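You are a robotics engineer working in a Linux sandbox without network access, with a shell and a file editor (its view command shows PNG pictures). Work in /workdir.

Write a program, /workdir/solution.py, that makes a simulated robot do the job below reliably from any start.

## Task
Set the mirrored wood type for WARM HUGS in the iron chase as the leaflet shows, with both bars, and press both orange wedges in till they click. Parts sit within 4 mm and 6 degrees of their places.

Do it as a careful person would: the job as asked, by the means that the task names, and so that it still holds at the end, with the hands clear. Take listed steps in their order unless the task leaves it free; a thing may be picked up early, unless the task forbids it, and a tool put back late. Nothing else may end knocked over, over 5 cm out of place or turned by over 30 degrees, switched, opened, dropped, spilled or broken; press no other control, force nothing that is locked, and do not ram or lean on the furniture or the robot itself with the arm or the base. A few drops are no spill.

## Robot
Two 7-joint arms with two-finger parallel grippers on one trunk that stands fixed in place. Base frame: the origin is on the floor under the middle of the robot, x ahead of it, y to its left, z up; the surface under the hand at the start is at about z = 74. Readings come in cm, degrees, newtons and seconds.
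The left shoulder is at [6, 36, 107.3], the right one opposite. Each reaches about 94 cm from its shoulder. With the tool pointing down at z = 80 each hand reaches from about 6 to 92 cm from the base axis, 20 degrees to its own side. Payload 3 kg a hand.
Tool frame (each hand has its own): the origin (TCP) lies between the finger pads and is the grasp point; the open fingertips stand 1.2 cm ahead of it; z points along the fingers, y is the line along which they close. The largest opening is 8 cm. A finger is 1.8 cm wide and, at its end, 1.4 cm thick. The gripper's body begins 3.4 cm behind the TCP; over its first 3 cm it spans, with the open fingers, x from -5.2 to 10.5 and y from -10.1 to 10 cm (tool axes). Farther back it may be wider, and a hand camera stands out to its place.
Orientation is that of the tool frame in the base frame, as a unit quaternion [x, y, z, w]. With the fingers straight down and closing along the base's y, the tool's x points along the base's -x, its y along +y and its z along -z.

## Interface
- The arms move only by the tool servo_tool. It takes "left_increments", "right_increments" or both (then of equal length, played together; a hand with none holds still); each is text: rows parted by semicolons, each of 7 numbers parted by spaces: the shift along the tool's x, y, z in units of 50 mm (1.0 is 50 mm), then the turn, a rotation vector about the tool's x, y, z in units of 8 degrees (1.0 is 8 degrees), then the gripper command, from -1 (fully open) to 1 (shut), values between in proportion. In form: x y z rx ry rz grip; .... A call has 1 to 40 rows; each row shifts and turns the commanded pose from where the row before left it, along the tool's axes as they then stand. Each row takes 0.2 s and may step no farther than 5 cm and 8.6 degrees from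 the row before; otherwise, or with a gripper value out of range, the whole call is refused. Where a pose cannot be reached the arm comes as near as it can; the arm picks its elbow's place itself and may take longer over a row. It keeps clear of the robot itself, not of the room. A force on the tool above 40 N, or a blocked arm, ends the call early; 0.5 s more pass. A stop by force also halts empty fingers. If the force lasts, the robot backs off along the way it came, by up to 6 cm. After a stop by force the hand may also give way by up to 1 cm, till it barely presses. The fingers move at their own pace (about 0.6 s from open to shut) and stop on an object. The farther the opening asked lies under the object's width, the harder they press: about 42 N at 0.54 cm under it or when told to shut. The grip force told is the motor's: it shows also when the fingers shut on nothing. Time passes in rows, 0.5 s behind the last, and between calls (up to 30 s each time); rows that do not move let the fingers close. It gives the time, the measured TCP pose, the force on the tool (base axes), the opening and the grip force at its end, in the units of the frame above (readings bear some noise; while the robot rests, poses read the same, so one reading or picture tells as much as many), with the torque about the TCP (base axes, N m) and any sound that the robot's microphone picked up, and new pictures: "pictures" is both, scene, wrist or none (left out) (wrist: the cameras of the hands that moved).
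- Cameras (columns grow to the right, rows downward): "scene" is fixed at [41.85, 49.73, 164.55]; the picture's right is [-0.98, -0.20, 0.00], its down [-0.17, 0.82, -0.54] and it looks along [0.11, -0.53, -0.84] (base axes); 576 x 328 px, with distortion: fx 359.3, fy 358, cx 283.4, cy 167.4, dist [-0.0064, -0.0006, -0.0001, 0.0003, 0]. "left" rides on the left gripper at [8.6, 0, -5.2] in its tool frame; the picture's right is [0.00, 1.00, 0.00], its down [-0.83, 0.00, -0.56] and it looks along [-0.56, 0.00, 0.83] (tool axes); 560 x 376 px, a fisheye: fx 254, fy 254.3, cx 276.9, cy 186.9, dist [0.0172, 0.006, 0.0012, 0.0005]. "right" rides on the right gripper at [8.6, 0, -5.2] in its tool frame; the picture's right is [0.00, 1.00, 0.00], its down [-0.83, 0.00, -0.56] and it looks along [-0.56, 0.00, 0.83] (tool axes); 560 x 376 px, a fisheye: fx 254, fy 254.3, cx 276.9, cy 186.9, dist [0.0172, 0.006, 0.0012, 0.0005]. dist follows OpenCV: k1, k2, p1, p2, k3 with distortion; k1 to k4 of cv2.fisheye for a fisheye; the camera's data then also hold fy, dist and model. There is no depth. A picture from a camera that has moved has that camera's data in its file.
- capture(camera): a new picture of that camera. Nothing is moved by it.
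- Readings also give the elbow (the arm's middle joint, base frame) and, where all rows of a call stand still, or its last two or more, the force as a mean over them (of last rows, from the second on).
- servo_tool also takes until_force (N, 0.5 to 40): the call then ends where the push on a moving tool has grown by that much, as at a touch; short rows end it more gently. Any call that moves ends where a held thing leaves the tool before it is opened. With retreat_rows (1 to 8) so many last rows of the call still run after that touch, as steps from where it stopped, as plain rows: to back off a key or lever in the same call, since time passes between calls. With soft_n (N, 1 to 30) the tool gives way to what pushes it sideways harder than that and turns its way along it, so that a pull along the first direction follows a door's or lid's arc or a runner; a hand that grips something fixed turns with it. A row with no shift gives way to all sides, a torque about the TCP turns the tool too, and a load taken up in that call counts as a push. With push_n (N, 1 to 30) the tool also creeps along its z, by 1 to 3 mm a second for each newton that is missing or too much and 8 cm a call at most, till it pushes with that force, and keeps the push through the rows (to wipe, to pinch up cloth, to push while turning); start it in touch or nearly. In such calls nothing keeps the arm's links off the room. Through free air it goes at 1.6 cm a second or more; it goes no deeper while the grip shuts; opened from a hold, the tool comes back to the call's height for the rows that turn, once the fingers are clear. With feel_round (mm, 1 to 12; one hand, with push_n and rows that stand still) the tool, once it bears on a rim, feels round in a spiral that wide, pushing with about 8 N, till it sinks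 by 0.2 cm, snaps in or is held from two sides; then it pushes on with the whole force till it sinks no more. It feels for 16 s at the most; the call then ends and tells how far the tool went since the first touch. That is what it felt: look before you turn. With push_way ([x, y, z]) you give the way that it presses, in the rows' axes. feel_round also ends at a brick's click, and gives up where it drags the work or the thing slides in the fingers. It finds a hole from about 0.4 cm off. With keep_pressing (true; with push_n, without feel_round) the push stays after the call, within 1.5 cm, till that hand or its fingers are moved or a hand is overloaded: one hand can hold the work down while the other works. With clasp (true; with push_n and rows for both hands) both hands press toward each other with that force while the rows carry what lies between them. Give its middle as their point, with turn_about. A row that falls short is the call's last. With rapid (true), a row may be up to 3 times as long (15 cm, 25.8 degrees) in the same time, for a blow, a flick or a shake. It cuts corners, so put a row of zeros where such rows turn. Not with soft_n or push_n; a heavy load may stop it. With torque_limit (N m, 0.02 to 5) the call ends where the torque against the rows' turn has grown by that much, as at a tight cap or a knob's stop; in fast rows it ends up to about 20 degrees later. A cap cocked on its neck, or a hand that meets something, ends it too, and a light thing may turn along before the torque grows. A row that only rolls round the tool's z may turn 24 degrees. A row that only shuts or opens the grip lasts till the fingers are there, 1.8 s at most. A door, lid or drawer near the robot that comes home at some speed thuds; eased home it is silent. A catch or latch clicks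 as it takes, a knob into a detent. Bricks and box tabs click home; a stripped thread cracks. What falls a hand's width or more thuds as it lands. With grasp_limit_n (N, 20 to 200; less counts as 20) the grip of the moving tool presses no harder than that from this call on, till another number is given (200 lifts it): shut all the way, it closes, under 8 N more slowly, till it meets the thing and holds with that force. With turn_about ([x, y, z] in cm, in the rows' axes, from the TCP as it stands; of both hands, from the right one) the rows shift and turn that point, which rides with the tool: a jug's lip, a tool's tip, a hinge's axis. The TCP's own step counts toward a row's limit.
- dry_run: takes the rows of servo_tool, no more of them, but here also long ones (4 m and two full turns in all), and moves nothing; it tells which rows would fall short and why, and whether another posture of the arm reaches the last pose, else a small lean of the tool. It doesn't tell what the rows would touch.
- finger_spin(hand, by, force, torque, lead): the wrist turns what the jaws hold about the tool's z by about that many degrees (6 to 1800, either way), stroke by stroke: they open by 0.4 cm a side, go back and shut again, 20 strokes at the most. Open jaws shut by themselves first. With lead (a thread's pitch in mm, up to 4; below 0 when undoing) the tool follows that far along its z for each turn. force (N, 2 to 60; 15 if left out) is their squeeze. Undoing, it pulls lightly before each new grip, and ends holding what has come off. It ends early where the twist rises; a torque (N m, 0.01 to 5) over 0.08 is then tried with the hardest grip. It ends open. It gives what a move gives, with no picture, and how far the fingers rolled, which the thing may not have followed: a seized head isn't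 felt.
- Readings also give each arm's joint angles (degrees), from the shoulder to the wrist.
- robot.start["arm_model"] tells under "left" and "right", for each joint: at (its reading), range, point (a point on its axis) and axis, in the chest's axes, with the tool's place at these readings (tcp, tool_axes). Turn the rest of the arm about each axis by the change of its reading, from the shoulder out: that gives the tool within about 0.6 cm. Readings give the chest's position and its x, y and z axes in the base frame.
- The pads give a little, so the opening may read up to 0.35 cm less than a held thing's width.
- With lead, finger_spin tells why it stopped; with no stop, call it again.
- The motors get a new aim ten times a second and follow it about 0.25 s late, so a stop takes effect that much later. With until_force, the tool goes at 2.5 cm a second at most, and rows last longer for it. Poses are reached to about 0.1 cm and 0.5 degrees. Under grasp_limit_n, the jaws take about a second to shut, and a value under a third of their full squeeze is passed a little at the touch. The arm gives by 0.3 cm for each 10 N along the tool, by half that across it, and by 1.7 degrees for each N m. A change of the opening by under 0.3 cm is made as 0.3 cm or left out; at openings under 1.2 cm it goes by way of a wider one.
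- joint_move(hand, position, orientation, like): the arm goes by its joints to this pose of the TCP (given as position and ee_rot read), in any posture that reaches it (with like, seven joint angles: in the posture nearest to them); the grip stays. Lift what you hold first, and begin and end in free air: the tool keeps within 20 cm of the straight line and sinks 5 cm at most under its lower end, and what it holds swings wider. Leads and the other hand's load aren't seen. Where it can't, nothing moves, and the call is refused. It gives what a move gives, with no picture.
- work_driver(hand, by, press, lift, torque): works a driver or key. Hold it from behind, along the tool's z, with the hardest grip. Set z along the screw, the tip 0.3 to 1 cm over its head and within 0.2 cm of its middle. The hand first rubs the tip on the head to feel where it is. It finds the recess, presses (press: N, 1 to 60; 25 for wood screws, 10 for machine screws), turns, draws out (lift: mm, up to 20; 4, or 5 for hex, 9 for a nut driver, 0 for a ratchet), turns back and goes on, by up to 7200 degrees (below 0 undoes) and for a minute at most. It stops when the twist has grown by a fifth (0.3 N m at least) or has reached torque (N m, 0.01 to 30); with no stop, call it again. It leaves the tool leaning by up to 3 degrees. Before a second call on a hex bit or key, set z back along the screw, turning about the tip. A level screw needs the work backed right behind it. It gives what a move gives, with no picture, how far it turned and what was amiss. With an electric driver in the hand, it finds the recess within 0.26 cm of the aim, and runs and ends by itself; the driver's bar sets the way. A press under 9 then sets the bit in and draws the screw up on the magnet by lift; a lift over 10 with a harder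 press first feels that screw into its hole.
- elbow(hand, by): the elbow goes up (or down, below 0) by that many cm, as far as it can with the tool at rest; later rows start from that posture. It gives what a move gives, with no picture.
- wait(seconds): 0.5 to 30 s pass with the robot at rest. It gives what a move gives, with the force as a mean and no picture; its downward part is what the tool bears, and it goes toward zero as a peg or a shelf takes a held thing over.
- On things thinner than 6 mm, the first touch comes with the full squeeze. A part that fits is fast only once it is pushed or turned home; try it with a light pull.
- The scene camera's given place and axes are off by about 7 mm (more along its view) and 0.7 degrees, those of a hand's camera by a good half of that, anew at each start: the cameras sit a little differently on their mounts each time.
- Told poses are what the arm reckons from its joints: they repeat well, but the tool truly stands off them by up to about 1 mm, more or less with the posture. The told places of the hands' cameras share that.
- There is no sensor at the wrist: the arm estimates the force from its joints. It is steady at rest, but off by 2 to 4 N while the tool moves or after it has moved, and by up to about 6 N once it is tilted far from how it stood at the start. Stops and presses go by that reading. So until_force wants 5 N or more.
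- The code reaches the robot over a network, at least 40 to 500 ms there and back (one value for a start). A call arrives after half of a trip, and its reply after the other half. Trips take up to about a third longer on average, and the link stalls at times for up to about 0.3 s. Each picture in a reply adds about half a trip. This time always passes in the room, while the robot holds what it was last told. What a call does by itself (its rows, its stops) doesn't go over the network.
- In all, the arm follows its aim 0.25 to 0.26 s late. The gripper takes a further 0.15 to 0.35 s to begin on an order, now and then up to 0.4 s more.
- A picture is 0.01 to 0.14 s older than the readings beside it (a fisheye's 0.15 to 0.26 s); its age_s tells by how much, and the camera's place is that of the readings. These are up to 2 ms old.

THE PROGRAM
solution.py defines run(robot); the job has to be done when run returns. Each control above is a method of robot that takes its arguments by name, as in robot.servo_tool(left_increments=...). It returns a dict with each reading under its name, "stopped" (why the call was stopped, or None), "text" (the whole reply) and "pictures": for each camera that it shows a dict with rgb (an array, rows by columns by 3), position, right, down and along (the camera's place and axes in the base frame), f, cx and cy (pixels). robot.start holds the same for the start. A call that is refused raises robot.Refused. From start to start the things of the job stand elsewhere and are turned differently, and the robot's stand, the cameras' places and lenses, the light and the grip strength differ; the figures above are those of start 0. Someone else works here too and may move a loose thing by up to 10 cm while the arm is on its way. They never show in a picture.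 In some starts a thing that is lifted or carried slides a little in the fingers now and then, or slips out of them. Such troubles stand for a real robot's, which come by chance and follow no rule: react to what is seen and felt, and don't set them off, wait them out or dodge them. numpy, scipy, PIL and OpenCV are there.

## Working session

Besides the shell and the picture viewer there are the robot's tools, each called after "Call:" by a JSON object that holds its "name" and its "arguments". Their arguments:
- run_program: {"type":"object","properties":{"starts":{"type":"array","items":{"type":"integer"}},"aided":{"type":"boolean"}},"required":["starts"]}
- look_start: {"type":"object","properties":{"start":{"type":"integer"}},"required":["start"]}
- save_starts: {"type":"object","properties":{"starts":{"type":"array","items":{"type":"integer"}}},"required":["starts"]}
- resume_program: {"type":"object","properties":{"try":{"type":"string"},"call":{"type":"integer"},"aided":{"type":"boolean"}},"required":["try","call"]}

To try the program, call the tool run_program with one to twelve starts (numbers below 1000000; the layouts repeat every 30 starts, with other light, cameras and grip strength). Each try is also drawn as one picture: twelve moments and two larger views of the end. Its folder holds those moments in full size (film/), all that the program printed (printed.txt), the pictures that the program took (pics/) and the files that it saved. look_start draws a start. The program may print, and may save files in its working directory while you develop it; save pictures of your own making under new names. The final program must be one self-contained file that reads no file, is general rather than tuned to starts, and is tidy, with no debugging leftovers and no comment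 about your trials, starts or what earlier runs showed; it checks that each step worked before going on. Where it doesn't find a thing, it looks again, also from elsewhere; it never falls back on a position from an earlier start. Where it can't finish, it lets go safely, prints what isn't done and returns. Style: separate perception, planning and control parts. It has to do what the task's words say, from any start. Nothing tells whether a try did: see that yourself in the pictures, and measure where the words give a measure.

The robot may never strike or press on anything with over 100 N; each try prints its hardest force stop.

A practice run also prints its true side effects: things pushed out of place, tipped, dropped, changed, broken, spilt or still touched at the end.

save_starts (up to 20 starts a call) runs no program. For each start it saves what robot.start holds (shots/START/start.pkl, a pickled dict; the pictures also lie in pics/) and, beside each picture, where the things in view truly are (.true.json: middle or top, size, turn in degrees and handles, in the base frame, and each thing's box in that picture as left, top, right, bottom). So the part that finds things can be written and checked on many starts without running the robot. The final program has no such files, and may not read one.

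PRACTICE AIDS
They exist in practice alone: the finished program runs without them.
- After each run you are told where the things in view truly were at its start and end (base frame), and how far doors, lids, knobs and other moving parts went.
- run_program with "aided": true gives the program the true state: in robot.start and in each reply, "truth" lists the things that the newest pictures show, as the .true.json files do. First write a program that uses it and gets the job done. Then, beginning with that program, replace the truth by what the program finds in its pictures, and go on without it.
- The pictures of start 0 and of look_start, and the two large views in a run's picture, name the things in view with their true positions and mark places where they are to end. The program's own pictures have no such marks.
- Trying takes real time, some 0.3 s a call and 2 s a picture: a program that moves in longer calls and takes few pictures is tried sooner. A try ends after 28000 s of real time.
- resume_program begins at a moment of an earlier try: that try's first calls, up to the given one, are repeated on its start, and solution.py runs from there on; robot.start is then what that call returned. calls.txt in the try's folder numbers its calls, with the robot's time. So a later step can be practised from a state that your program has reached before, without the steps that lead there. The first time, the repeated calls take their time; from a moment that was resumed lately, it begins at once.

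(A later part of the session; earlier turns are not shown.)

```bash
cd /workdir && cat > solution.py <<'EOF'
def show(tag, r):
    print(tag, {k: r.get(k) for k in ("clock", "left_position", "left_ft_force", "left_gripper_width", "stopped", "heard") if r.get(k)})
    for t in r.get("truth") or []:
        if "wedge" in t["name"] or "chase" in t["name"] or "stick" in t["name"]:
            print("   ", t["name"], t["centre"], t["yaw"], t.get("tilt"))
def run(robot):
    show("start", robot.start)
    for _ in range(3):
        show("wait", robot.wait(seconds=1))
        show("cap", robot.capture(camera="left"))
EOF
```

```text
(no output)
```

Call:
{"name": "resume_program", "arguments": {"try": "035_start3020", "call": 528, "aided": true}}

```text
start 3020: the program ran to its end; ended at 929 s after 6 calls; force stops 0; side effects: none; picture: runs/037_start3020/film.png
truly, at the start (base frame, cm): letter w block middle [67.8, -22.1, 75.8], turned 49.0 degrees; letter a block middle [58.9, 37.6, 75.8], turned -17.0 degrees; letter r block middle [52.1, 24.7, 75.8], turned 129.0 degrees; letter m block middle [46.8, 34.9, 75.8], turned 85.0 degrees; heart block middle [62.1, -4.6, 75.8], turned -41.0 degrees; brown reglet bar middle [34.8, 27.5, 75.4], turned 56.0 degrees; fir block middle [43.9, -22.1, 75.8], turned 101.0 degrees; letter h block middle [39.9, 39.5, 75.8], turned 165.0 degrees; letter u block middle [70.2, -16.4, 75.5], turned 71.0 degrees; letter g block middle [68.9, 33.1, 75.6], turned 3.0 degrees; letter s block middle [56.2, -16.0, 75.8], turned -13.0 degrees; snowflake block middle [46.1, 26.7, 75.8], turned -44.0 degrees; blue foot stick middle [39.3, -8.0, 75.4], turned -23.0 degrees; orange quoin wedge middle [44.5,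 6.0, 75.3], turned -73.0 degrees; orange quoin wedge middle [34.9, 11.7, 75.3], turned -6.0 degrees; iron chase middle [55.3, 8.0, 75.4], turned -90.0 degrees
truly, at the end (base frame, cm): letter w block middle [59.4, 2.4, 76.2], turned -91.0 degrees; letter a block middle [59.4, 5.9, 76.2], turned -91.0 degrees; letter r block middle [59.5, 8.7, 76.2], turned -91.0 degrees; letter m block middle [59.5, 11.8, 76.2], turned -91.0 degrees; heart block middle [59.6, 14.7, 76.2], turned -91.0 degrees; brown reglet bar middle [57.1, 8.0, 75.8], turned 89.0 degrees; fir block middle [54.5, 1.5, 76.2], turned -91.0 degrees; letter h block middle [54.6, 4.0, 76.2], turned -91.0 degrees; letter u block middle [54.6, 6.7, 76.2], turned -91.0 degrees; letter g block middle [54.7, 9.3, 76.2], turned -91.0 degrees; letter s block middle [54.7, 11.7, 76.2], turned -91.0 degrees; snowflake block middle [54.8, 14.3, 76.2], turned -91.0 degrees; blue foot stick middle [52.3, 8.3, 75.8], turned -91.0 degrees; orange quoin wedge middle [44.5, 6.0, 75.3], turned -73.0 degrees; green project board middle [50.8, 8.0, 74.3], turned -90.0 degrees; iron chase middle [55.7, 8.1, 75.4], turned -91.0 degrees
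start {'clock': 923.1, 'left_position': [50.78, 12.32, 82.16], 'left_ft_force': [1.7, -1.2, -0.6], 'left_gripper_width': 4.01, 'heard': 'thud, thud'}
    blue foot stick [52.3, 8.3, 75.8] -91.0 0
    orange quoin wedge [44.5, 6.0, 75.3] -73.0 90
    orange quoin wedge [-5.8, 21.9, 5.3] -59.0 72
wait {'clock': 924.8, 'left_position': [50.78, 12.32, 82.14], 'left_ft_force': [1.6, -1.2, -0.6], 'left_gripper_width': 4.01}
    blue foot stick [52.3, 8.3, 75.8] -91.0 0
    orange quoin wedge [44.5, 6.0, 75.3] -73.0 90
    orange quoin wedge [-5.8, 21.9, 5.3] -59.0 72
cap {}
    blue foot stick [52.3, 8.3, 75.8] -91.0 0
    orange quoin wedge [44.5, 6.0, 75.3] -73.0 90
    orange quoin wedge [-5.8, 21.9, 5.3] -59.0 72
wait {'clock': 926.8, 'left_position': [50.78, 12.32, 82.14], 'left_ft_force': [1.7, -1.2, -0.4], 'left_gripper_width': 4.01}
    blue foot stick [52.3, 8.3, 75.8] -91.0 0
    orange quoin wedge [44.5, 6.0, 75.3] -73.0 90
    orange quoin wedge [-5.8, 21.9, 5.3] -59.0 72
cap {}
    blue foot stick [52.3, 8.3, 75.8] -91.0 0
    orange quoin wedge [44.5, 6.0, 75.3] -73.0 90
    orange quoin wedge [-5.8, 21.9, 5.3] -59.0 72
wait {'clock': 928.9, 'left_position': [50.78, 12.32, 82.14], 'left_ft_force': [1.7, -1.2, -0.6], 'left_gripper_width': 4.01}
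    blue foot stick [52.3, 8.3, 75.8] -91.0 0
    orange quoin wedge [44.5, 6.0, 75.3] -73.0 90
    orange quoin wedge [-5.8, 21.9, 5.3] -59.0 72
cap {}
    blue foot stick [52.3, 8.3, 75.8] -91.0 0
    orange quoin wedge [44.5, 6.0, 75.3] -73.0 90
    orange quoin wedge [-5.8, 21.9, 5.3] -59.0 72
```

```bash
cd /workdir && cp solution_035_final.py solution.py && python dev/lint.py | tail -5; wc -l solution.py src/*.py; sed -n 1,260p src/40_plan.py
```

```text
unused def run
unused def __matmul__
unused def __call__
unused local moving_picks bench
longest 124 0
  2268 solution.py
    14 src/00_head.py
   123 src/10_geometry.py
    26 src/20_kit.py
    64 src/21_glyphs.py
   140 src/22_shapes.py
   363 src/30_view.py
    88 src/31_fixtures.py
   299 src/32_parts.py
   185 src/33_bench.py
   412 src/40_plan.py
    85 src/45_debug.py
   117 src/50_control.py
   457 src/60_job.py
  4641 total
# =============================================================================
# Planning
# =============================================================================

DOWN = np.diag([-1.0, 1.0, -1.0])
SHOULDER, WRIST = vec(6, 36, 107.3), 20.7
WIDEST, EYE = 8.0, vec(8.6, 0, -5.2)
TRAVEL_HEIGHT, CARRY_HEIGHT = 9.0, 7.0
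TIP_FROM, TIP_TO = 50, -34
HANDOVER_OFFSET, OVERHANG = 5.8, 0.6
GRASP_OFFSETS = {"block": [0], "wedge": [0, 1, -1], "bar": [0, 3, -3, 5.5, -5.5, 6.8, -6.8]}
WEDGE_TRIALS = (0, 0.08, -0.08, 0.16, -0.16, 0.24, -0.24)
PARKED_JOINTS = [-10, -31, 0, 160, 0, 51, -30]


def upright(yaw):
    """The tool pointing down, with its camera looking along this heading."""
    return turn(Z, yaw) @ DOWN


def lean_and_yaw(R):
    lean = unit(np.cross(-Z, R[:, 2])) * angle_between(-Z, R[:, 2])
    return lean, heading(-(turn(lean, 1).T @ R)[:, 0])


class Reach:
    """What one arm can get at."""

    def __init__(self, side):
        self.side, self.sign = side, 1 if side == "left" else -1
        self.shoulder = SHOULDER * (1, self.sign, 1)
        self.park = Pose((40, 42 * self.sign, 100), upright(-20 * self.sign))

    def easy_yaw(self, place):
        return heading(place - self.shoulder) - 45 * self.sign

    def yaw(self, pose):
        """The tool's yaw as the wrist's range counts it."""
        easy = self.easy_yaw(pose.p)
        return easy + wrap(lean_and_yaw(pose.R)[1] - easy)

    def strain(self, pose):
        """How awkward a pose is for the arm; infinite where it is out of reach."""
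        stretch = np.linalg.norm(pose @ (-WRIST * Z) - self.shoulder)
        twist = abs(self.yaw(pose) - self.easy_yaw(pose.p))
        across = -self.sign * pose.p[1]
        if stretch > 78.5 or twist > 148 or across > 20:
            return np.inf
        return max(0, stretch - 73) / 2 + max(0, twist - 110) / 10 + max(0, across) / 5

    def path(self, poses, step, swing=8.4):
        """The poses with others between them, at most a step and a swing apart."""
        path = poses[:1]
        for a, b in zip(poses, poses[1:]):
            first, last = (np.r_[pose.p, lean_and_yaw(pose.R)[0], self.yaw(pose)] for pose in (a, b))
            change = last - first
            rows = max(np.linalg.norm(change[:3]) / step, (np.linalg.norm(change[3:6]) + abs(change[6])) / swing)
            for state in np.linspace(first, last, int(np.ceil(rows - 1e-6)) + 1)[1:]:
                path.append(Pose(state[:3], turn(state[3:6], 1) @ upright(state[6])))
        return path


REACHES = [Reach("left"), Reach("right")]


def plan_route(bench, reach, start, goal, opening, load):
    """Up, across and down again, higher or nearer to the robot where something is in the way.

    If it can, it carries a part round the type that is set rather than over it.
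    """
    moving = [box.grown(0.4) for box in finger_solids(opening) + HAND_BODY + load]
    obstacles, columns = bench.obstacles(), [box.grown((-0.3, -0.3, 30)) for box in bench.form_solids()]

    def clear(boxes, others, poses):
        return not (boxes and others) or all(gap([box.moved(pose) for box in boxes], others) > -0.3 for pose in poses)

    detours = sorted(itertools.product((0, 3, 8), (0, 6, 12, 20)), key=sum)
    for avoided, (lift, retreat) in itertools.product((columns, []), detours):
        height = bench.height + (CARRY_HEIGHT if load else TRAVEL_HEIGHT) + lift
        ends = [pose.at_height(max(pose.p[2], height)) for pose in (start, goal)]
        limit = max(start.p[0], goal.p[0]) - retreat
        way = [ends[0], *(pose.shifted(min(0, limit - pose.p[0]) * X) for pose in ends), ends[1]]
        poses = reach.path(way, 2.5)[1:-1]
        if clear(load, avoided, poses) and clear(moving, obstacles, poses):
            return way + [goal]
    return None


def plan_surveys(bench):
    """Views from above that together show all of the table where parts can lie."""
    middle = bench.board.pose.at_height(bench.height)
    return [(reach, middle @ Pose((x, y * reach.sign, z), upright(yaw * reach.sign)))
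            for reach in REACHES
            for x, y, z, yaw in ((-14, 12, 19, 0), (-14, 34, 19, 0), (8, 38, 20, 0), (8, 14, 21, 0))]


def plan_search(bench, name, near, again):
    """Close views of what could be the part, then surveys from new places, first round where it was."""
    shape = SHAPES[name]
    for sighting in sorted(bench.sightings, key=lambda s: s.score):
        if sighting.shape.kind == shape.kind and sighting.detail < CLOSE and (sighting.score < 0.7 or not sighting.name):
            yield from itertools.islice(plan_looks(bench, shape, sighting.pose, None), 1)
    for round_ in (2 * again, 2 * again + 1):
        shift = turn(Z, 137 * round_) @ vec(6, 0, -2 * (round_ % 3)) * (round_ > 0)
        for reach, pose in sorted(plan_surveys(bench), key=lambda survey: np.linalg.norm(survey[1].p - near)):
            pose = pose.shifted(shift)
            if reach.strain(pose) < np.inf and gap(hand_solids(pose, WIDEST), bench.obstacles()) > 0.5:
                yield reach, pose


def plan_calibration(bench, reach):
    """Views of the chase from several sides and heights."""
    middle = bench.chase @ (RAIL * Z)
    away = (middle - reach.shoulder) * (1, 1, 0)
    middle = middle - unit(away) * max(0, np.linalg.norm(away) - 74)
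    views = []
    for yaw, ahead, aside, height, pitch in ((0, 0, 0, 11, 0), (0, -5, 0, 9, -22), (-90, 0, -7, 11, 0),
                                             (-90, 0, 0, 17, 0), (-165, 0, 0, 10, 0), (-90, 2, 7, 9, 0),
                                             (-90, 0, 0, 5.5, 0)):
        R = upright(yaw * reach.sign)
        views.append(Pose(middle + R @ vec(-ahead, aside * reach.sign, -height), R @ turn(Y, pitch)))
    return [pose for pose in views if reach.strain(pose) < np.inf]


def upper_face(pose):
    """Which of a part's axes stands most nearly upright, and its way up."""
    axis = np.abs(pose.R[2]).argmax()
    return axis, pose.R[:, axis] * np.sign(pose.R[2, axis])


def plan_looks(bench, shape, pose, pick, earlier=None):
    """Close views of a part's upper face, first those from where the hand goes on to take it.

    After an earlier view, they see it from another side.
    """
    obstacles, looks = bench.obstacles(), []
    for reach in REACHES:
        sideways = unit(np.cross(pose.p - reach.shoulder, Z))
        wanted = lean_and_yaw(pick.tool.R)[1] if pick else reach.easy_yaw(pose.p)
        for lean, swing in itertools.product((0, 15, 30), range(-180, 180, 30)):
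            R = turn(sideways, lean) @ upright(wanted + swing)
            tool = Pose(pose.p - (9.5 if shape.kind == "bar" else 6.5) * R[:, 2], R)
            slant = angle_between(tool @ EYE - pose.p, upper_face(pose)[1])
            cost = reach.strain(tool) + lean / 8 + abs(swing) / 30 + max(0, slant - 42) / 3
            if earlier:
                cost += max(0, 40 - angle_between(tool @ EYE - pose.p, earlier.pose.p - pose.p)) / 3
            looks.append((cost + 8 * (bool(pick) and pick.reach is not reach), reach, tool))
    for cost, reach, tool in sorted(looks, key=lambda look: look[0]):
        if cost < np.inf and gap(hand_solids(tool, WIDEST), obstacles) > 0.5:
            yield reach, tool


# --- Taking a part -----------------------------------------------------------

class Pick:
    """A grasp and what it is for: to set the part, tip it up, roll it over or just move it.

    If the tool comes at the part askew, the part turns square to the pads as they shut.
    """

    def __init__(self, reach, purpose, square, pose, width, cost=0, askew=np.eye(3)):
        self.reach, self.purpose, self.width = reach, purpose, width
        self.tool = Pose(pose.p + askew @ (square.p - pose.p), askew @ square.R)
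        self.held = square.inverse() @ pose
        self.cost = cost + reach.strain(self.tool)
        self.spread = 2.5 * (np.abs(self.tool.R[:, 1] @ pose.R).sum() - 1)
        self.opening = None


def grasp(shape, pose, closing, overlap, pitch=0, along=0):
    """The tool over the part's upper face, with the fingertips this far down its sides."""
    axis, up = upper_face(pose)
    level = np.column_stack([np.cross(up, closing), closing, -up])
    R = level @ turn(Y, pitch)
    tips = pose.p + up * (shape.size[axis] / 2 - overlap) + level[:, 0] * along
    return Pose(tips - TIP * R[:, 2], R)


def setting_axes(reach, name):
    """The part's axes in the tool's while it is set."""
    return upright(0 if name in WEDGES else -90 * reach.sign).T @ PLACES[name].R


def pinches(shape, pose):
    """The directions along which the fingers can shut on a part, with its axis and width there."""
    for axis in range(3):
        tapering = shape.kind == "wedge" and axis == 1 and pose.R[2, 2] < -0.5
        if axis != upper_face(pose)[0] and shape.size[axis] < 6 and not tapering:
            width = shape.size[axis] + (RELIEF if shape.kind == "block" and axis == 2 else 0)
            yield from ((sign * pose.R[:, axis], axis, width) for sign in (1, -1))


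def useful_picks(bench, reach, name, pose):
    """The grasps that get a part into the chase or onto its foot."""
    shape = SHAPES[name]
    standing = shape.twin_near(pose, turn(Z, heading(pose.R[:, 0]))).R[2, 2] > 0.7
    for closing, axis, width in pinches(shape, pose):
        if standing:
            pick = Pick(reach, "set", grasp(shape, pose, closing, 0.8 if name in FIRST_ROW else 0.65), pose, width)
            if shape.kind != "block":
                pick.held = shape.twin_near(pick.held, setting_axes(reach, name))
            if misturn(pick.held.R, setting_axes(reach, name)) < 1:
                home = bench.chase @ PLACES[name] @ pick.held.inverse()
                pick.cost += reach.strain(home) + abs(reach.yaw(home) - reach.yaw(pick.tool)) / 500
                yield pick
        elif shape.kind == "bar":
            yield Pick(reach, "roll", grasp(shape, pose, closing, 0.75, along=HANDOVER_OFFSET), pose, width)
        elif axis != 2:
            tool = grasp(shape, pose, closing, 0.55 if shape.kind == "wedge" else 0.8, TIP_FROM)
            foot_to_robot = pose.R[0, 2] > 0.7 or pose.R[2, 2] < -0.7
            if foot_to_robot and abs(lean_and_yaw(tool.R)[1]) < 30:
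                yield Pick(reach, "tip", tool, pose, width)


def moving_picks(bench, reach, name, pose):
    """Any grasps that will lift a part, also where it is hemmed in, leans or is far off."""
    shape = SHAPES[name]
    for closing, axis, width in pinches(shape, pose):
        sideways = unit(np.cross(closing, Z))
        slants = [(np.eye(3), 0), (turn(sideways, 15), 20), (turn(sideways, -15), 20)]
        slants += [(turn(sideways, angle_between(closing, Z) - 90), 22)] * int(abs(closing[2]) > 0.35)
        slants += [(turn(Z, 20), 20), (turn(Z, -20), 20)] * (shape.kind != "bar")
        offsets = GRASP_OFFSETS[shape.kind] if axis else [0]
        for (overlap, a), (pitch, b), (askew, c), along in itertools.product(
                ((0.9, 0), (0.6, 3)), ((0, 0), (15, 3), (-15, 3), (30, 6), (-30, 6)), slants, offsets):
            cost = 50 + a + b + c + 10 * (axis == 2) + abs(along) / 3
            yield Pick(reach, "move", grasp(shape, pose, closing, overlap, pitch, along), pose, width, cost, askew)


def plan_picks(bench, name, pose, kinds=(useful_picks, moving_picks)):
    """The grasps that the hand has room for, the most useful first and the tight ones last."""
    obstacles, things = bench.obstacles(without=name), bench.things(without=name)
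    for kind in kinds:
        picks = [pick for reach in REACHES for pick in kind(bench, reach, name, pose) if pick.cost < np.inf]
        tight = []
        for pick in sorted(picks, key=lambda p: p.cost):
            for spare in (1.8, 0.8):
                pick.opening = min(pick.width + spare + pick.spread, WIDEST)
                hand = hand_solids(pick.tool, pick.opening)
                if gap(hand, obstacles) > 0.05 and gap(hand, things) > 0.25:
                    yield pick
                    break
            else:
                tight += [pick] * (gap(hand, obstacles) > 0.05)
        yield from tight


def plan_drags(bench, name, pose):
    """Where the shut fingers press on a part that they cannot get round, and the shift that frees it."""
    shape, (axis, up) = SHAPES[name], upper_face(pose)
    obstacles, top = bench.obstacles(without=name), pose.p + up * shape.size[axis] / 2
    ways = [sign * way for way in pose.R.T[::-1] if abs(way[2]) < 0.2 for sign in (1, -1)]
    wedged = min(gap(shape.solids_at(pose), obstacles), 0) - 0.2
    for length, way in itertools.product((1.5, 2.3, 3.5), ways):
        shift = length * way
        swept = [box for share in (0.5, 1) for box in shape.solids_at(pose.shifted(share * shift))]
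        if gap(swept, obstacles) < wedged or not any(plan_picks(bench, name, pose.shifted(shift))):
            continue
        for aside, reach, yaw in itertools.product([0 * Z, *ways], REACHES, range(0, 360, 90)):
            tool = Pose(top + TIP * Z + 0.4 * aside, upright(heading(way) + yaw))
```

```bash
cd /workdir && sed -n 260,412p src/40_plan.py; cat src/20_kit.py src/50_control.py
```

```text
            tool = Pose(top + TIP * Z + 0.4 * aside, upright(heading(way) + yaw))
            if reach.strain(tool) < 6 and gap(hand_solids(tool, 0) + hand_solids(tool.shifted(shift), 0), obstacles) > 0.1:
                yield reach, tool, shift + 0.3 * way


# --- Putting a part down on the board ----------------------------------------

def plan_stopovers(bench, reach, name, held, tool, purpose, fussy):
    """Tool poses that leave the held part on a free spot, and how it will lie there.

    If fussy, only those from which the next grasp gets the part nearer to being set.
    """
    shape = SHAPES[name]
    if purpose == "tip":
        foot = -held.R[:, 2]
        pitch = -np.degrees(np.arctan2(foot[0], foot[2]))
        turns = [DOWN @ turn(Y, TIP_TO if abs(pitch) > 70 else max(TIP_TO, pitch))]
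    else:
        level = shape.levelled(tool.R @ held.R) @ held.R.T
        square = turn(Z, -lean_and_yaw(level)[1]) @ level
        turns = [turn(Z, yaw) @ square for yaw in range(0, 360, 30)]
        turns.sort(key=lambda R: abs(reach.yaw(Pose(tool.p, R)) - reach.yaw(tool)))
    spots = grid_on(bench.board.pose, bench.board.size[:2] / 2 - 4, 0.5).reshape(-1, 3)
    costs = np.linalg.norm(spots - tool.p, axis=1) + 0.7 * np.linalg.norm(spots - bench.chase @ (-12 * X), axis=1)
    things, obstacles = bench.things(), bench.obstacles()
    opening = float(np.abs(held.R[1]) @ shape.size) + 0.8
    for spot in spots[np.argsort(costs)]:
        if gap([Box(Pose(spot + Z), (5, 5, 2))], things) < 0:
            continue
        for R in turns:
            pose = shape.resting(spot, R @ held.R, top_of(bench.board))
            lying = shape.resting(spot, shape.levelled(pose.R), top_of(bench.board))
            goal = pose @ held.inverse()
            if (reach.strain(goal) > 4 or not bench.board.covers(pose @ shape.vertices, -1.5).all()
                    or gap(shape.solids_at(pose), things) < 1.5 or gap(hand_solids(goal, opening), things) < 0.5):
                continue
            goal = goal.shifted(max(0, 0.2 - gap(hand_solids(goal, opening), obstacles)) * Z)
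            onward = plan_picks(bench, name, lying, [useful_picks])
            if not fussy or (not bench.was_awkward(name, lying) and any(pick.cost < 5 for pick in onward)):
                yield goal, lying


# --- Setting a part in the chase ---------------------------------------------

def sits_well(reach, name, held):
    """Whether the part is still square in the fingers, and neither too deep nor about to fall."""
    shape, tips = SHAPES[name], held.inverse() @ (TIP * Z)
    return (misturn(held.R, setting_axes(reach, name)) < 9 and 0.2 < shape.size[2] / 2 - tips[2] < 1.2
            and np.abs(tips[:2]).max() < (2 if shape.kind == "bar" else 0.55))


def crowding(bench, name):
    """How far the parts that are set reach into this one's place, from the head and from the left."""
    shape, place = SHAPES[name], PLACES[name]
    head, left = ((place @ shape.vertices)[:, i].max() for i in (0, 1))
    back = side = 0.0
    for other, pose in bench.form.items():
        near, far = (f(pose @ SHAPES[other].vertices, axis=0) for f in (np.min, np.max))
        if PLACES[other].p[0] > place.p[0] + 0.5 and near[1] < left + 1 and far[1] > left - shape.size[0] - 1:
            back = max(back, head - near[0])
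        elif abs(PLACES[other].p[0] - place.p[0]) < 0.5 and PLACES[other].p[1] > place.p[1]:
            side = max(side, left - near[1])
    return back, side


def plan_settings(bench, reach, name, held):
    """Ways of the tool from over the chase to where it lets go, to be tried one after the other.

    Each leg is to lower or to push.  The fingers have no room between the rows, so the part is let go
    from as low as they can get.  A block is pushed into its corner before that, a bar is left with
    one end on the rail, and a wedge feels for the gap between its ribs.
    """
    shape, place = SHAPES[name], PLACES[name]
    head, left = crowding(bench, name)
    opening, obstacles = float(np.abs(held.R[1]) @ shape.size) + 0.5, bench.chase_solids() + bench.form_solids()

    def tool(x, y, z):
        return bench.chase @ place.shifted((x, y, z)) @ held.inverse()

    def lowest(*spots, floor=0.12):
        return next((z for z in np.arange(floor, 2.5, 0.05)
                     if all(gap(hand_solids(tool(x, y, z), opening), obstacles) > 0.17 for x, y in spots)), 2.5)

    def wedge_way(aside):
        spot = (-0.1, aside)
        return [("lower", tool(*spot, 2.0)), ("lower", tool(*spot, lowest(spot)))]

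    def bar_way(spare):
        spot = (-head - 0.35 - spare, OVERHANG * reach.sign)
        return [("lower", tool(*spot, 3.0)), ("lower", tool(*spot, lowest(spot, floor=RAIL + 0.05)))]

    def block_way(spare):
        x, y = -head - 0.25 - spare, -left - 0.25 - spare
        drop = lowest((x, y), (0.1, 0.1))
        legs = [("lower", tool(x, y, 2.8))]
        if place.p[1] - shape.size[0] / 2 + y > 0.15 - INNER[1]:
            return legs + [("lower", tool(x, y, drop)), ("push", tool(0.1, 0.1, drop))]
        over, home = max(drop, RAIL + 0.3), 0.13 + 0.7 * spare
        return legs + [("lower", tool(x, y, over)), ("push", tool(x, home, over)),
                       ("lower", tool(x, home - 0.03, drop)), ("push", tool(0.1, 0.08, drop))]

    if shape.kind == "wedge":
        return map(wedge_way, WEDGE_TRIALS)
    return map(bar_way if shape.kind == "bar" else block_way, (0, 0.1, 0.2))


def bar_strokes(name, local):
    """The fingertips' ways that slide a bar off the rail and then up to its row."""
    home = PLACES[name].p[0]
    for x, y, _ in local @ (np.outer((1, -1), X) * BAR[0] / 2):
        if abs(y) > INNER[1] - 0.35:
            yield [vec(min(x, home) - 0.9, np.sign(y) * (reached + FINGER_WIDTH / 2), BAR[2] + 0.2)
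                   for reached in (max(abs(y), INNER[1]) + 0.7, INNER[1] - 0.35)]
    start, stop = (x - BAR[1] / 2 - FINGER_THICKNESS for x in (min(local.p[0], home) - 0.6, home + 0.08))
    height = 0.3 if start - FINGER_THICKNESS > 1 - INNER[0] else RAIL + 0.17
    yield [vec(start, 0, height), vec(stop, 0, height)]


def block_strokes(name, local, clear):
    """The fingertips' ways that slide a block up to its neighbour and then to the head."""
    (back, right, _), (back_home, right_home, _) = ((pose @ SHAPES[name].vertices).min(0) for pose in (local, PLACES[name]))
    sideways = [(local.p[0], y - FINGER_WIDTH / 2) for y in (right - 0.5, right_home - 0.05)]
    onward = [(x - FINGER_THICKNESS, PLACES[name].p[1]) for x in (back - 0.5, back_home)]
    for spots, distance in ((sideways, right_home - right), (onward, back_home - back)):
        strokes = ([vec(*spot, z) for spot in spots] for z in np.arange(0.6, BODY - 0.3, 0.1))
        yield from itertools.islice((stroke for stroke in strokes if all(map(clear, stroke))), int(distance > 0.2))


def plan_strokes(bench, reach, name, pose):
    """Where the shut fingers start and stop to slide a part to its place."""
    local, obstacles = bench.chase.inverse() @ pose, bench.chase_solids() + bench.form_solids()

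    def tool(tips):
        return bench.chase @ Pose(tips + TIP * Z, upright(-90 * reach.sign))

    def clear(tips):
        return gap(hand_solids(tool(tips), 0), obstacles) > 0.12

    strokes = bar_strokes(name, local) if name in BARS else block_strokes(name, local, clear)
    return [[tool(tips) for tips in stroke] for stroke in strokes]


def plan_handover(bench, giver, taker, held):
    """Tool poses in which one hand shows a bar and the other takes it by its other two faces."""
    shape = BARS["reglet"]
    giving = Pose((46, HANDOVER_OFFSET * giver.sign, bench.height + 16), turn(Y, 45) @ upright(-90 * giver.sign))
    R = turn(Y, -45) @ upright(-90 * taker.sign)
    bar = shape.twin_near(giving @ held, R @ UPSIDE_DOWN)
    R = bar.R @ UPSIDE_DOWN
    taking = Pose(bar @ vec(HANDOVER_OFFSET, 0, BAR[2] / 2 - 0.9 + TIP), R)
    return giving, taking, taking.inverse() @ bar


# =============================================================================
# The kit and the form on the leaflet
#
# A part's x is its width or length, its y points to the head of the form and its z up.
# The chase's origin is the middle of its bed; its x points to the head rail.
# =============================================================================

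DEPTH, BODY, RELIEF = 3.6, 2.1, 0.2
BAR = (15.4, 1.2, 1.7)
RAIL, BED, BOARD = 1.2, 0.4, 0.6
TABLE_HEIGHT = 74.0  # roughly, until it has been felt
INNER, OUTER = (5.6, 7.8), (6.9, 9.1)
RIBS = (-6.4, -2.1, 2.1, 6.4)

# The rows from left to right, as the type lies mirrored in the chase, with their widths.
FIRST_ROW = {"heart": 2.2, "M": 3.6, "R": 2.6, "A": 3.0, "W": 4.0}
SECOND_ROW = {"snowflake": 3.2, "S": 2.1, "G": 2.7, "U": 2.5, "H": 2.9, "fir": 2.0}

# These faces look nearly the same head down.  Each has a spot towards its foot with less ink than the one opposite.
BARE_SPOTS = {"H": (0, -0.3), "snowflake": (-1.13, -0.72)}

LEAFLET_SIZE, LEAFLET_LEAN = (42.0, 31.0), 31.0
LEAFLET_PANEL = (8.6, 6.2)
LEAFLET_PANELS = [(14.7, 19.2), (4.7, 19.2), (-5.2, 19.2), (-15.4, 19.2),
                  (14.7, 5.9), (4.7, 5.9), (-5.2, 7.2), (-15.4, 6.5)]

# =============================================================================
# Control
# =============================================================================

class Setback(Exception):
    """A step did not go as planned; the job lets go safely, looks again and tries anew."""


class Arm:
    """One arm.  The robot takes steps from its commanded pose, which is followed here as the aim."""

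    def __init__(self, robot, reach, sounds):
        self.robot, self.reach, self.side, self.sounds = robot, reach, reach.side, sounds
        self.camera = Camera()
        self.asked, self.held_width, self.load = WIDEST, None, []
        self.take_in(robot.start)
        self.aim, self.doubt = self.pose, 0.02 ** 2

    def take_in(self, reply):
        rotation = Rotation.from_quat(reply[self.side + "_ee_rot"]).as_matrix()
        self.pose = Pose(reply[self.side + "_position"], rotation)
        self.force = np.array(reply[self.side + "_ft_force"], float)
        self.opening = reply[self.side + "_gripper_width"]
        self.winding = abs(reply[self.side + "_joint angles"][2])
        self.sounds += [sound for sound in ("snap", "pop") for _ in range(str(reply.get("heard")).count(sound))]

    def rows(self, poses):
        steps = [a.inverse() @ b for a, b in zip(poses, poses[1:])]
        grip = float(np.clip(1 - 2 * self.asked / WIDEST, -1, 1))
        rows = [(*step.p / 5, *turn_vector(step.R) / 8, grip) for step in steps]
        return {self.side + "_increments": "; ".join(" ".join(f"{v:.6f}" for v in row) for row in rows)}

    def play(self, poses, **options):
        """Runs the rows through these poses and gives the last reply."""
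        for first in range(0, len(poses) - 1, 40):
            part = poses[first:first + 41]
            reply = self.robot.servo_tool(**self.rows(part), **options)
            self.take_in(reply)
            self.aim = part[-1]
            self.doubt += (0.003 * np.linalg.norm(part[-1].p - part[0].p)) ** 2
            log_reply(self, reply, part, options)  #dbg
            if reply["stopped"]:
                self.aim, self.doubt = self.pose, 0.05 ** 2
                if "as was asked" in reply["stopped"]:
                    self.aim = min(self.reach.path(part, 0.01), key=lambda pose: np.linalg.norm(pose.p - self.pose.p))
                    break
                raise Setback(reply["stopped"])
        if self.held_width and abs(self.opening - self.held_width) > 0.35:
            raise Setback("the part has slipped")
        return reply

    def move(self, *way, step=4.5):
        """Through free air, where the measured pose tells what the commanded one is."""
        poses = self.reach.path([self.aim, *way], step)
        self.play(poses + poses[-1:] * (len(poses) == 1))
        error = self.pose.p - self.aim.p
        if np.linalg.norm(error) > 0.4 or misturn(self.pose.R, self.aim.R) > 2:
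            self.aim, self.doubt = self.pose, 0.05 ** 2
            if np.linalg.norm(error) > 2.5:
                raise Setback("the arm fell short")
            return
        gain = self.doubt / (self.doubt + 0.045 ** 2)
        self.aim, self.doubt = self.aim.shifted(gain * error), self.doubt * (1 - gain)

    def swing_to_park(self):
        """Many moves wind up the shoulder; a move by the joints undoes that.  False if it is refused."""
        park = self.reach.park
        try:
            reply = self.robot.joint_move(hand=self.side, position=park.p.tolist(), like=PARKED_JOINTS,
                                          orientation=Rotation.from_matrix(park.R).as_quat().tolist())
        except self.robot.Refused:
            note("REFUSED", sys.exc_info()[1])  #dbg
            return False
        self.take_in(reply)
        log_reply(self, reply, [park], {'until_force': 'UNWIND'})  #dbg
        self.aim, self.doubt = self.pose, 0.05 ** 2
        return np.linalg.norm(self.pose.p - park.p) < 2

    def push(self, goal, step):
        """In touch with something, which holds the tool off its aim."""
        poses = self.reach.path([self.aim, goal], step)
        self.play(poses + poses[-1:])

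    def feel(self, goal, step=0.3, force=8):
        """Goes until it meets something; gives how far short of the goal that is."""
        poses = self.reach.path([self.aim, goal], step)
        reply = self.play(poses + poses[-1:] * (len(poses) == 1), until_force=force)
        return float(np.linalg.norm(self.pose.p - goal.p)) if reply["stopped"] else 0.0

    def grip(self, opening):
        self.asked = opening
        self.play([self.aim] * 2)

    def clasp(self, width, tolerance):
        """Shuts on a part of this width; false if there is none between the fingers."""
        self.grip(width - 0.8)
        found = -0.35 < self.opening - width < tolerance
        self.held_width = self.opening if found else None
        return found

    def release(self, spare):
        width, self.held_width, self.load = self.held_width or self.opening, None, []
        self.grip(width + spare)

    def look(self):
        reply = self.play([self.aim] * 2, pictures="wrist")
        picture = reply["pictures"].get(self.side) or self.robot.capture(camera=self.side)["pictures"][self.side]
        log_view(self, picture, reply)  #dbg
        return View(picture, self.camera, self.pose, self.opening, self.load)

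    def can_follow(self, way):
        poses = self.reach.path([self.aim, *way], 20, 30)
        reply = self.robot.dry_run(**self.rows((poses + poses[-1:])[:41]))
        note("dry", self.side, way[-1].p, reply["text"][:160]) if "fall short" in reply["text"] else None  #dbg
        return self.side + " hand would fall short" not in reply["text"]
```

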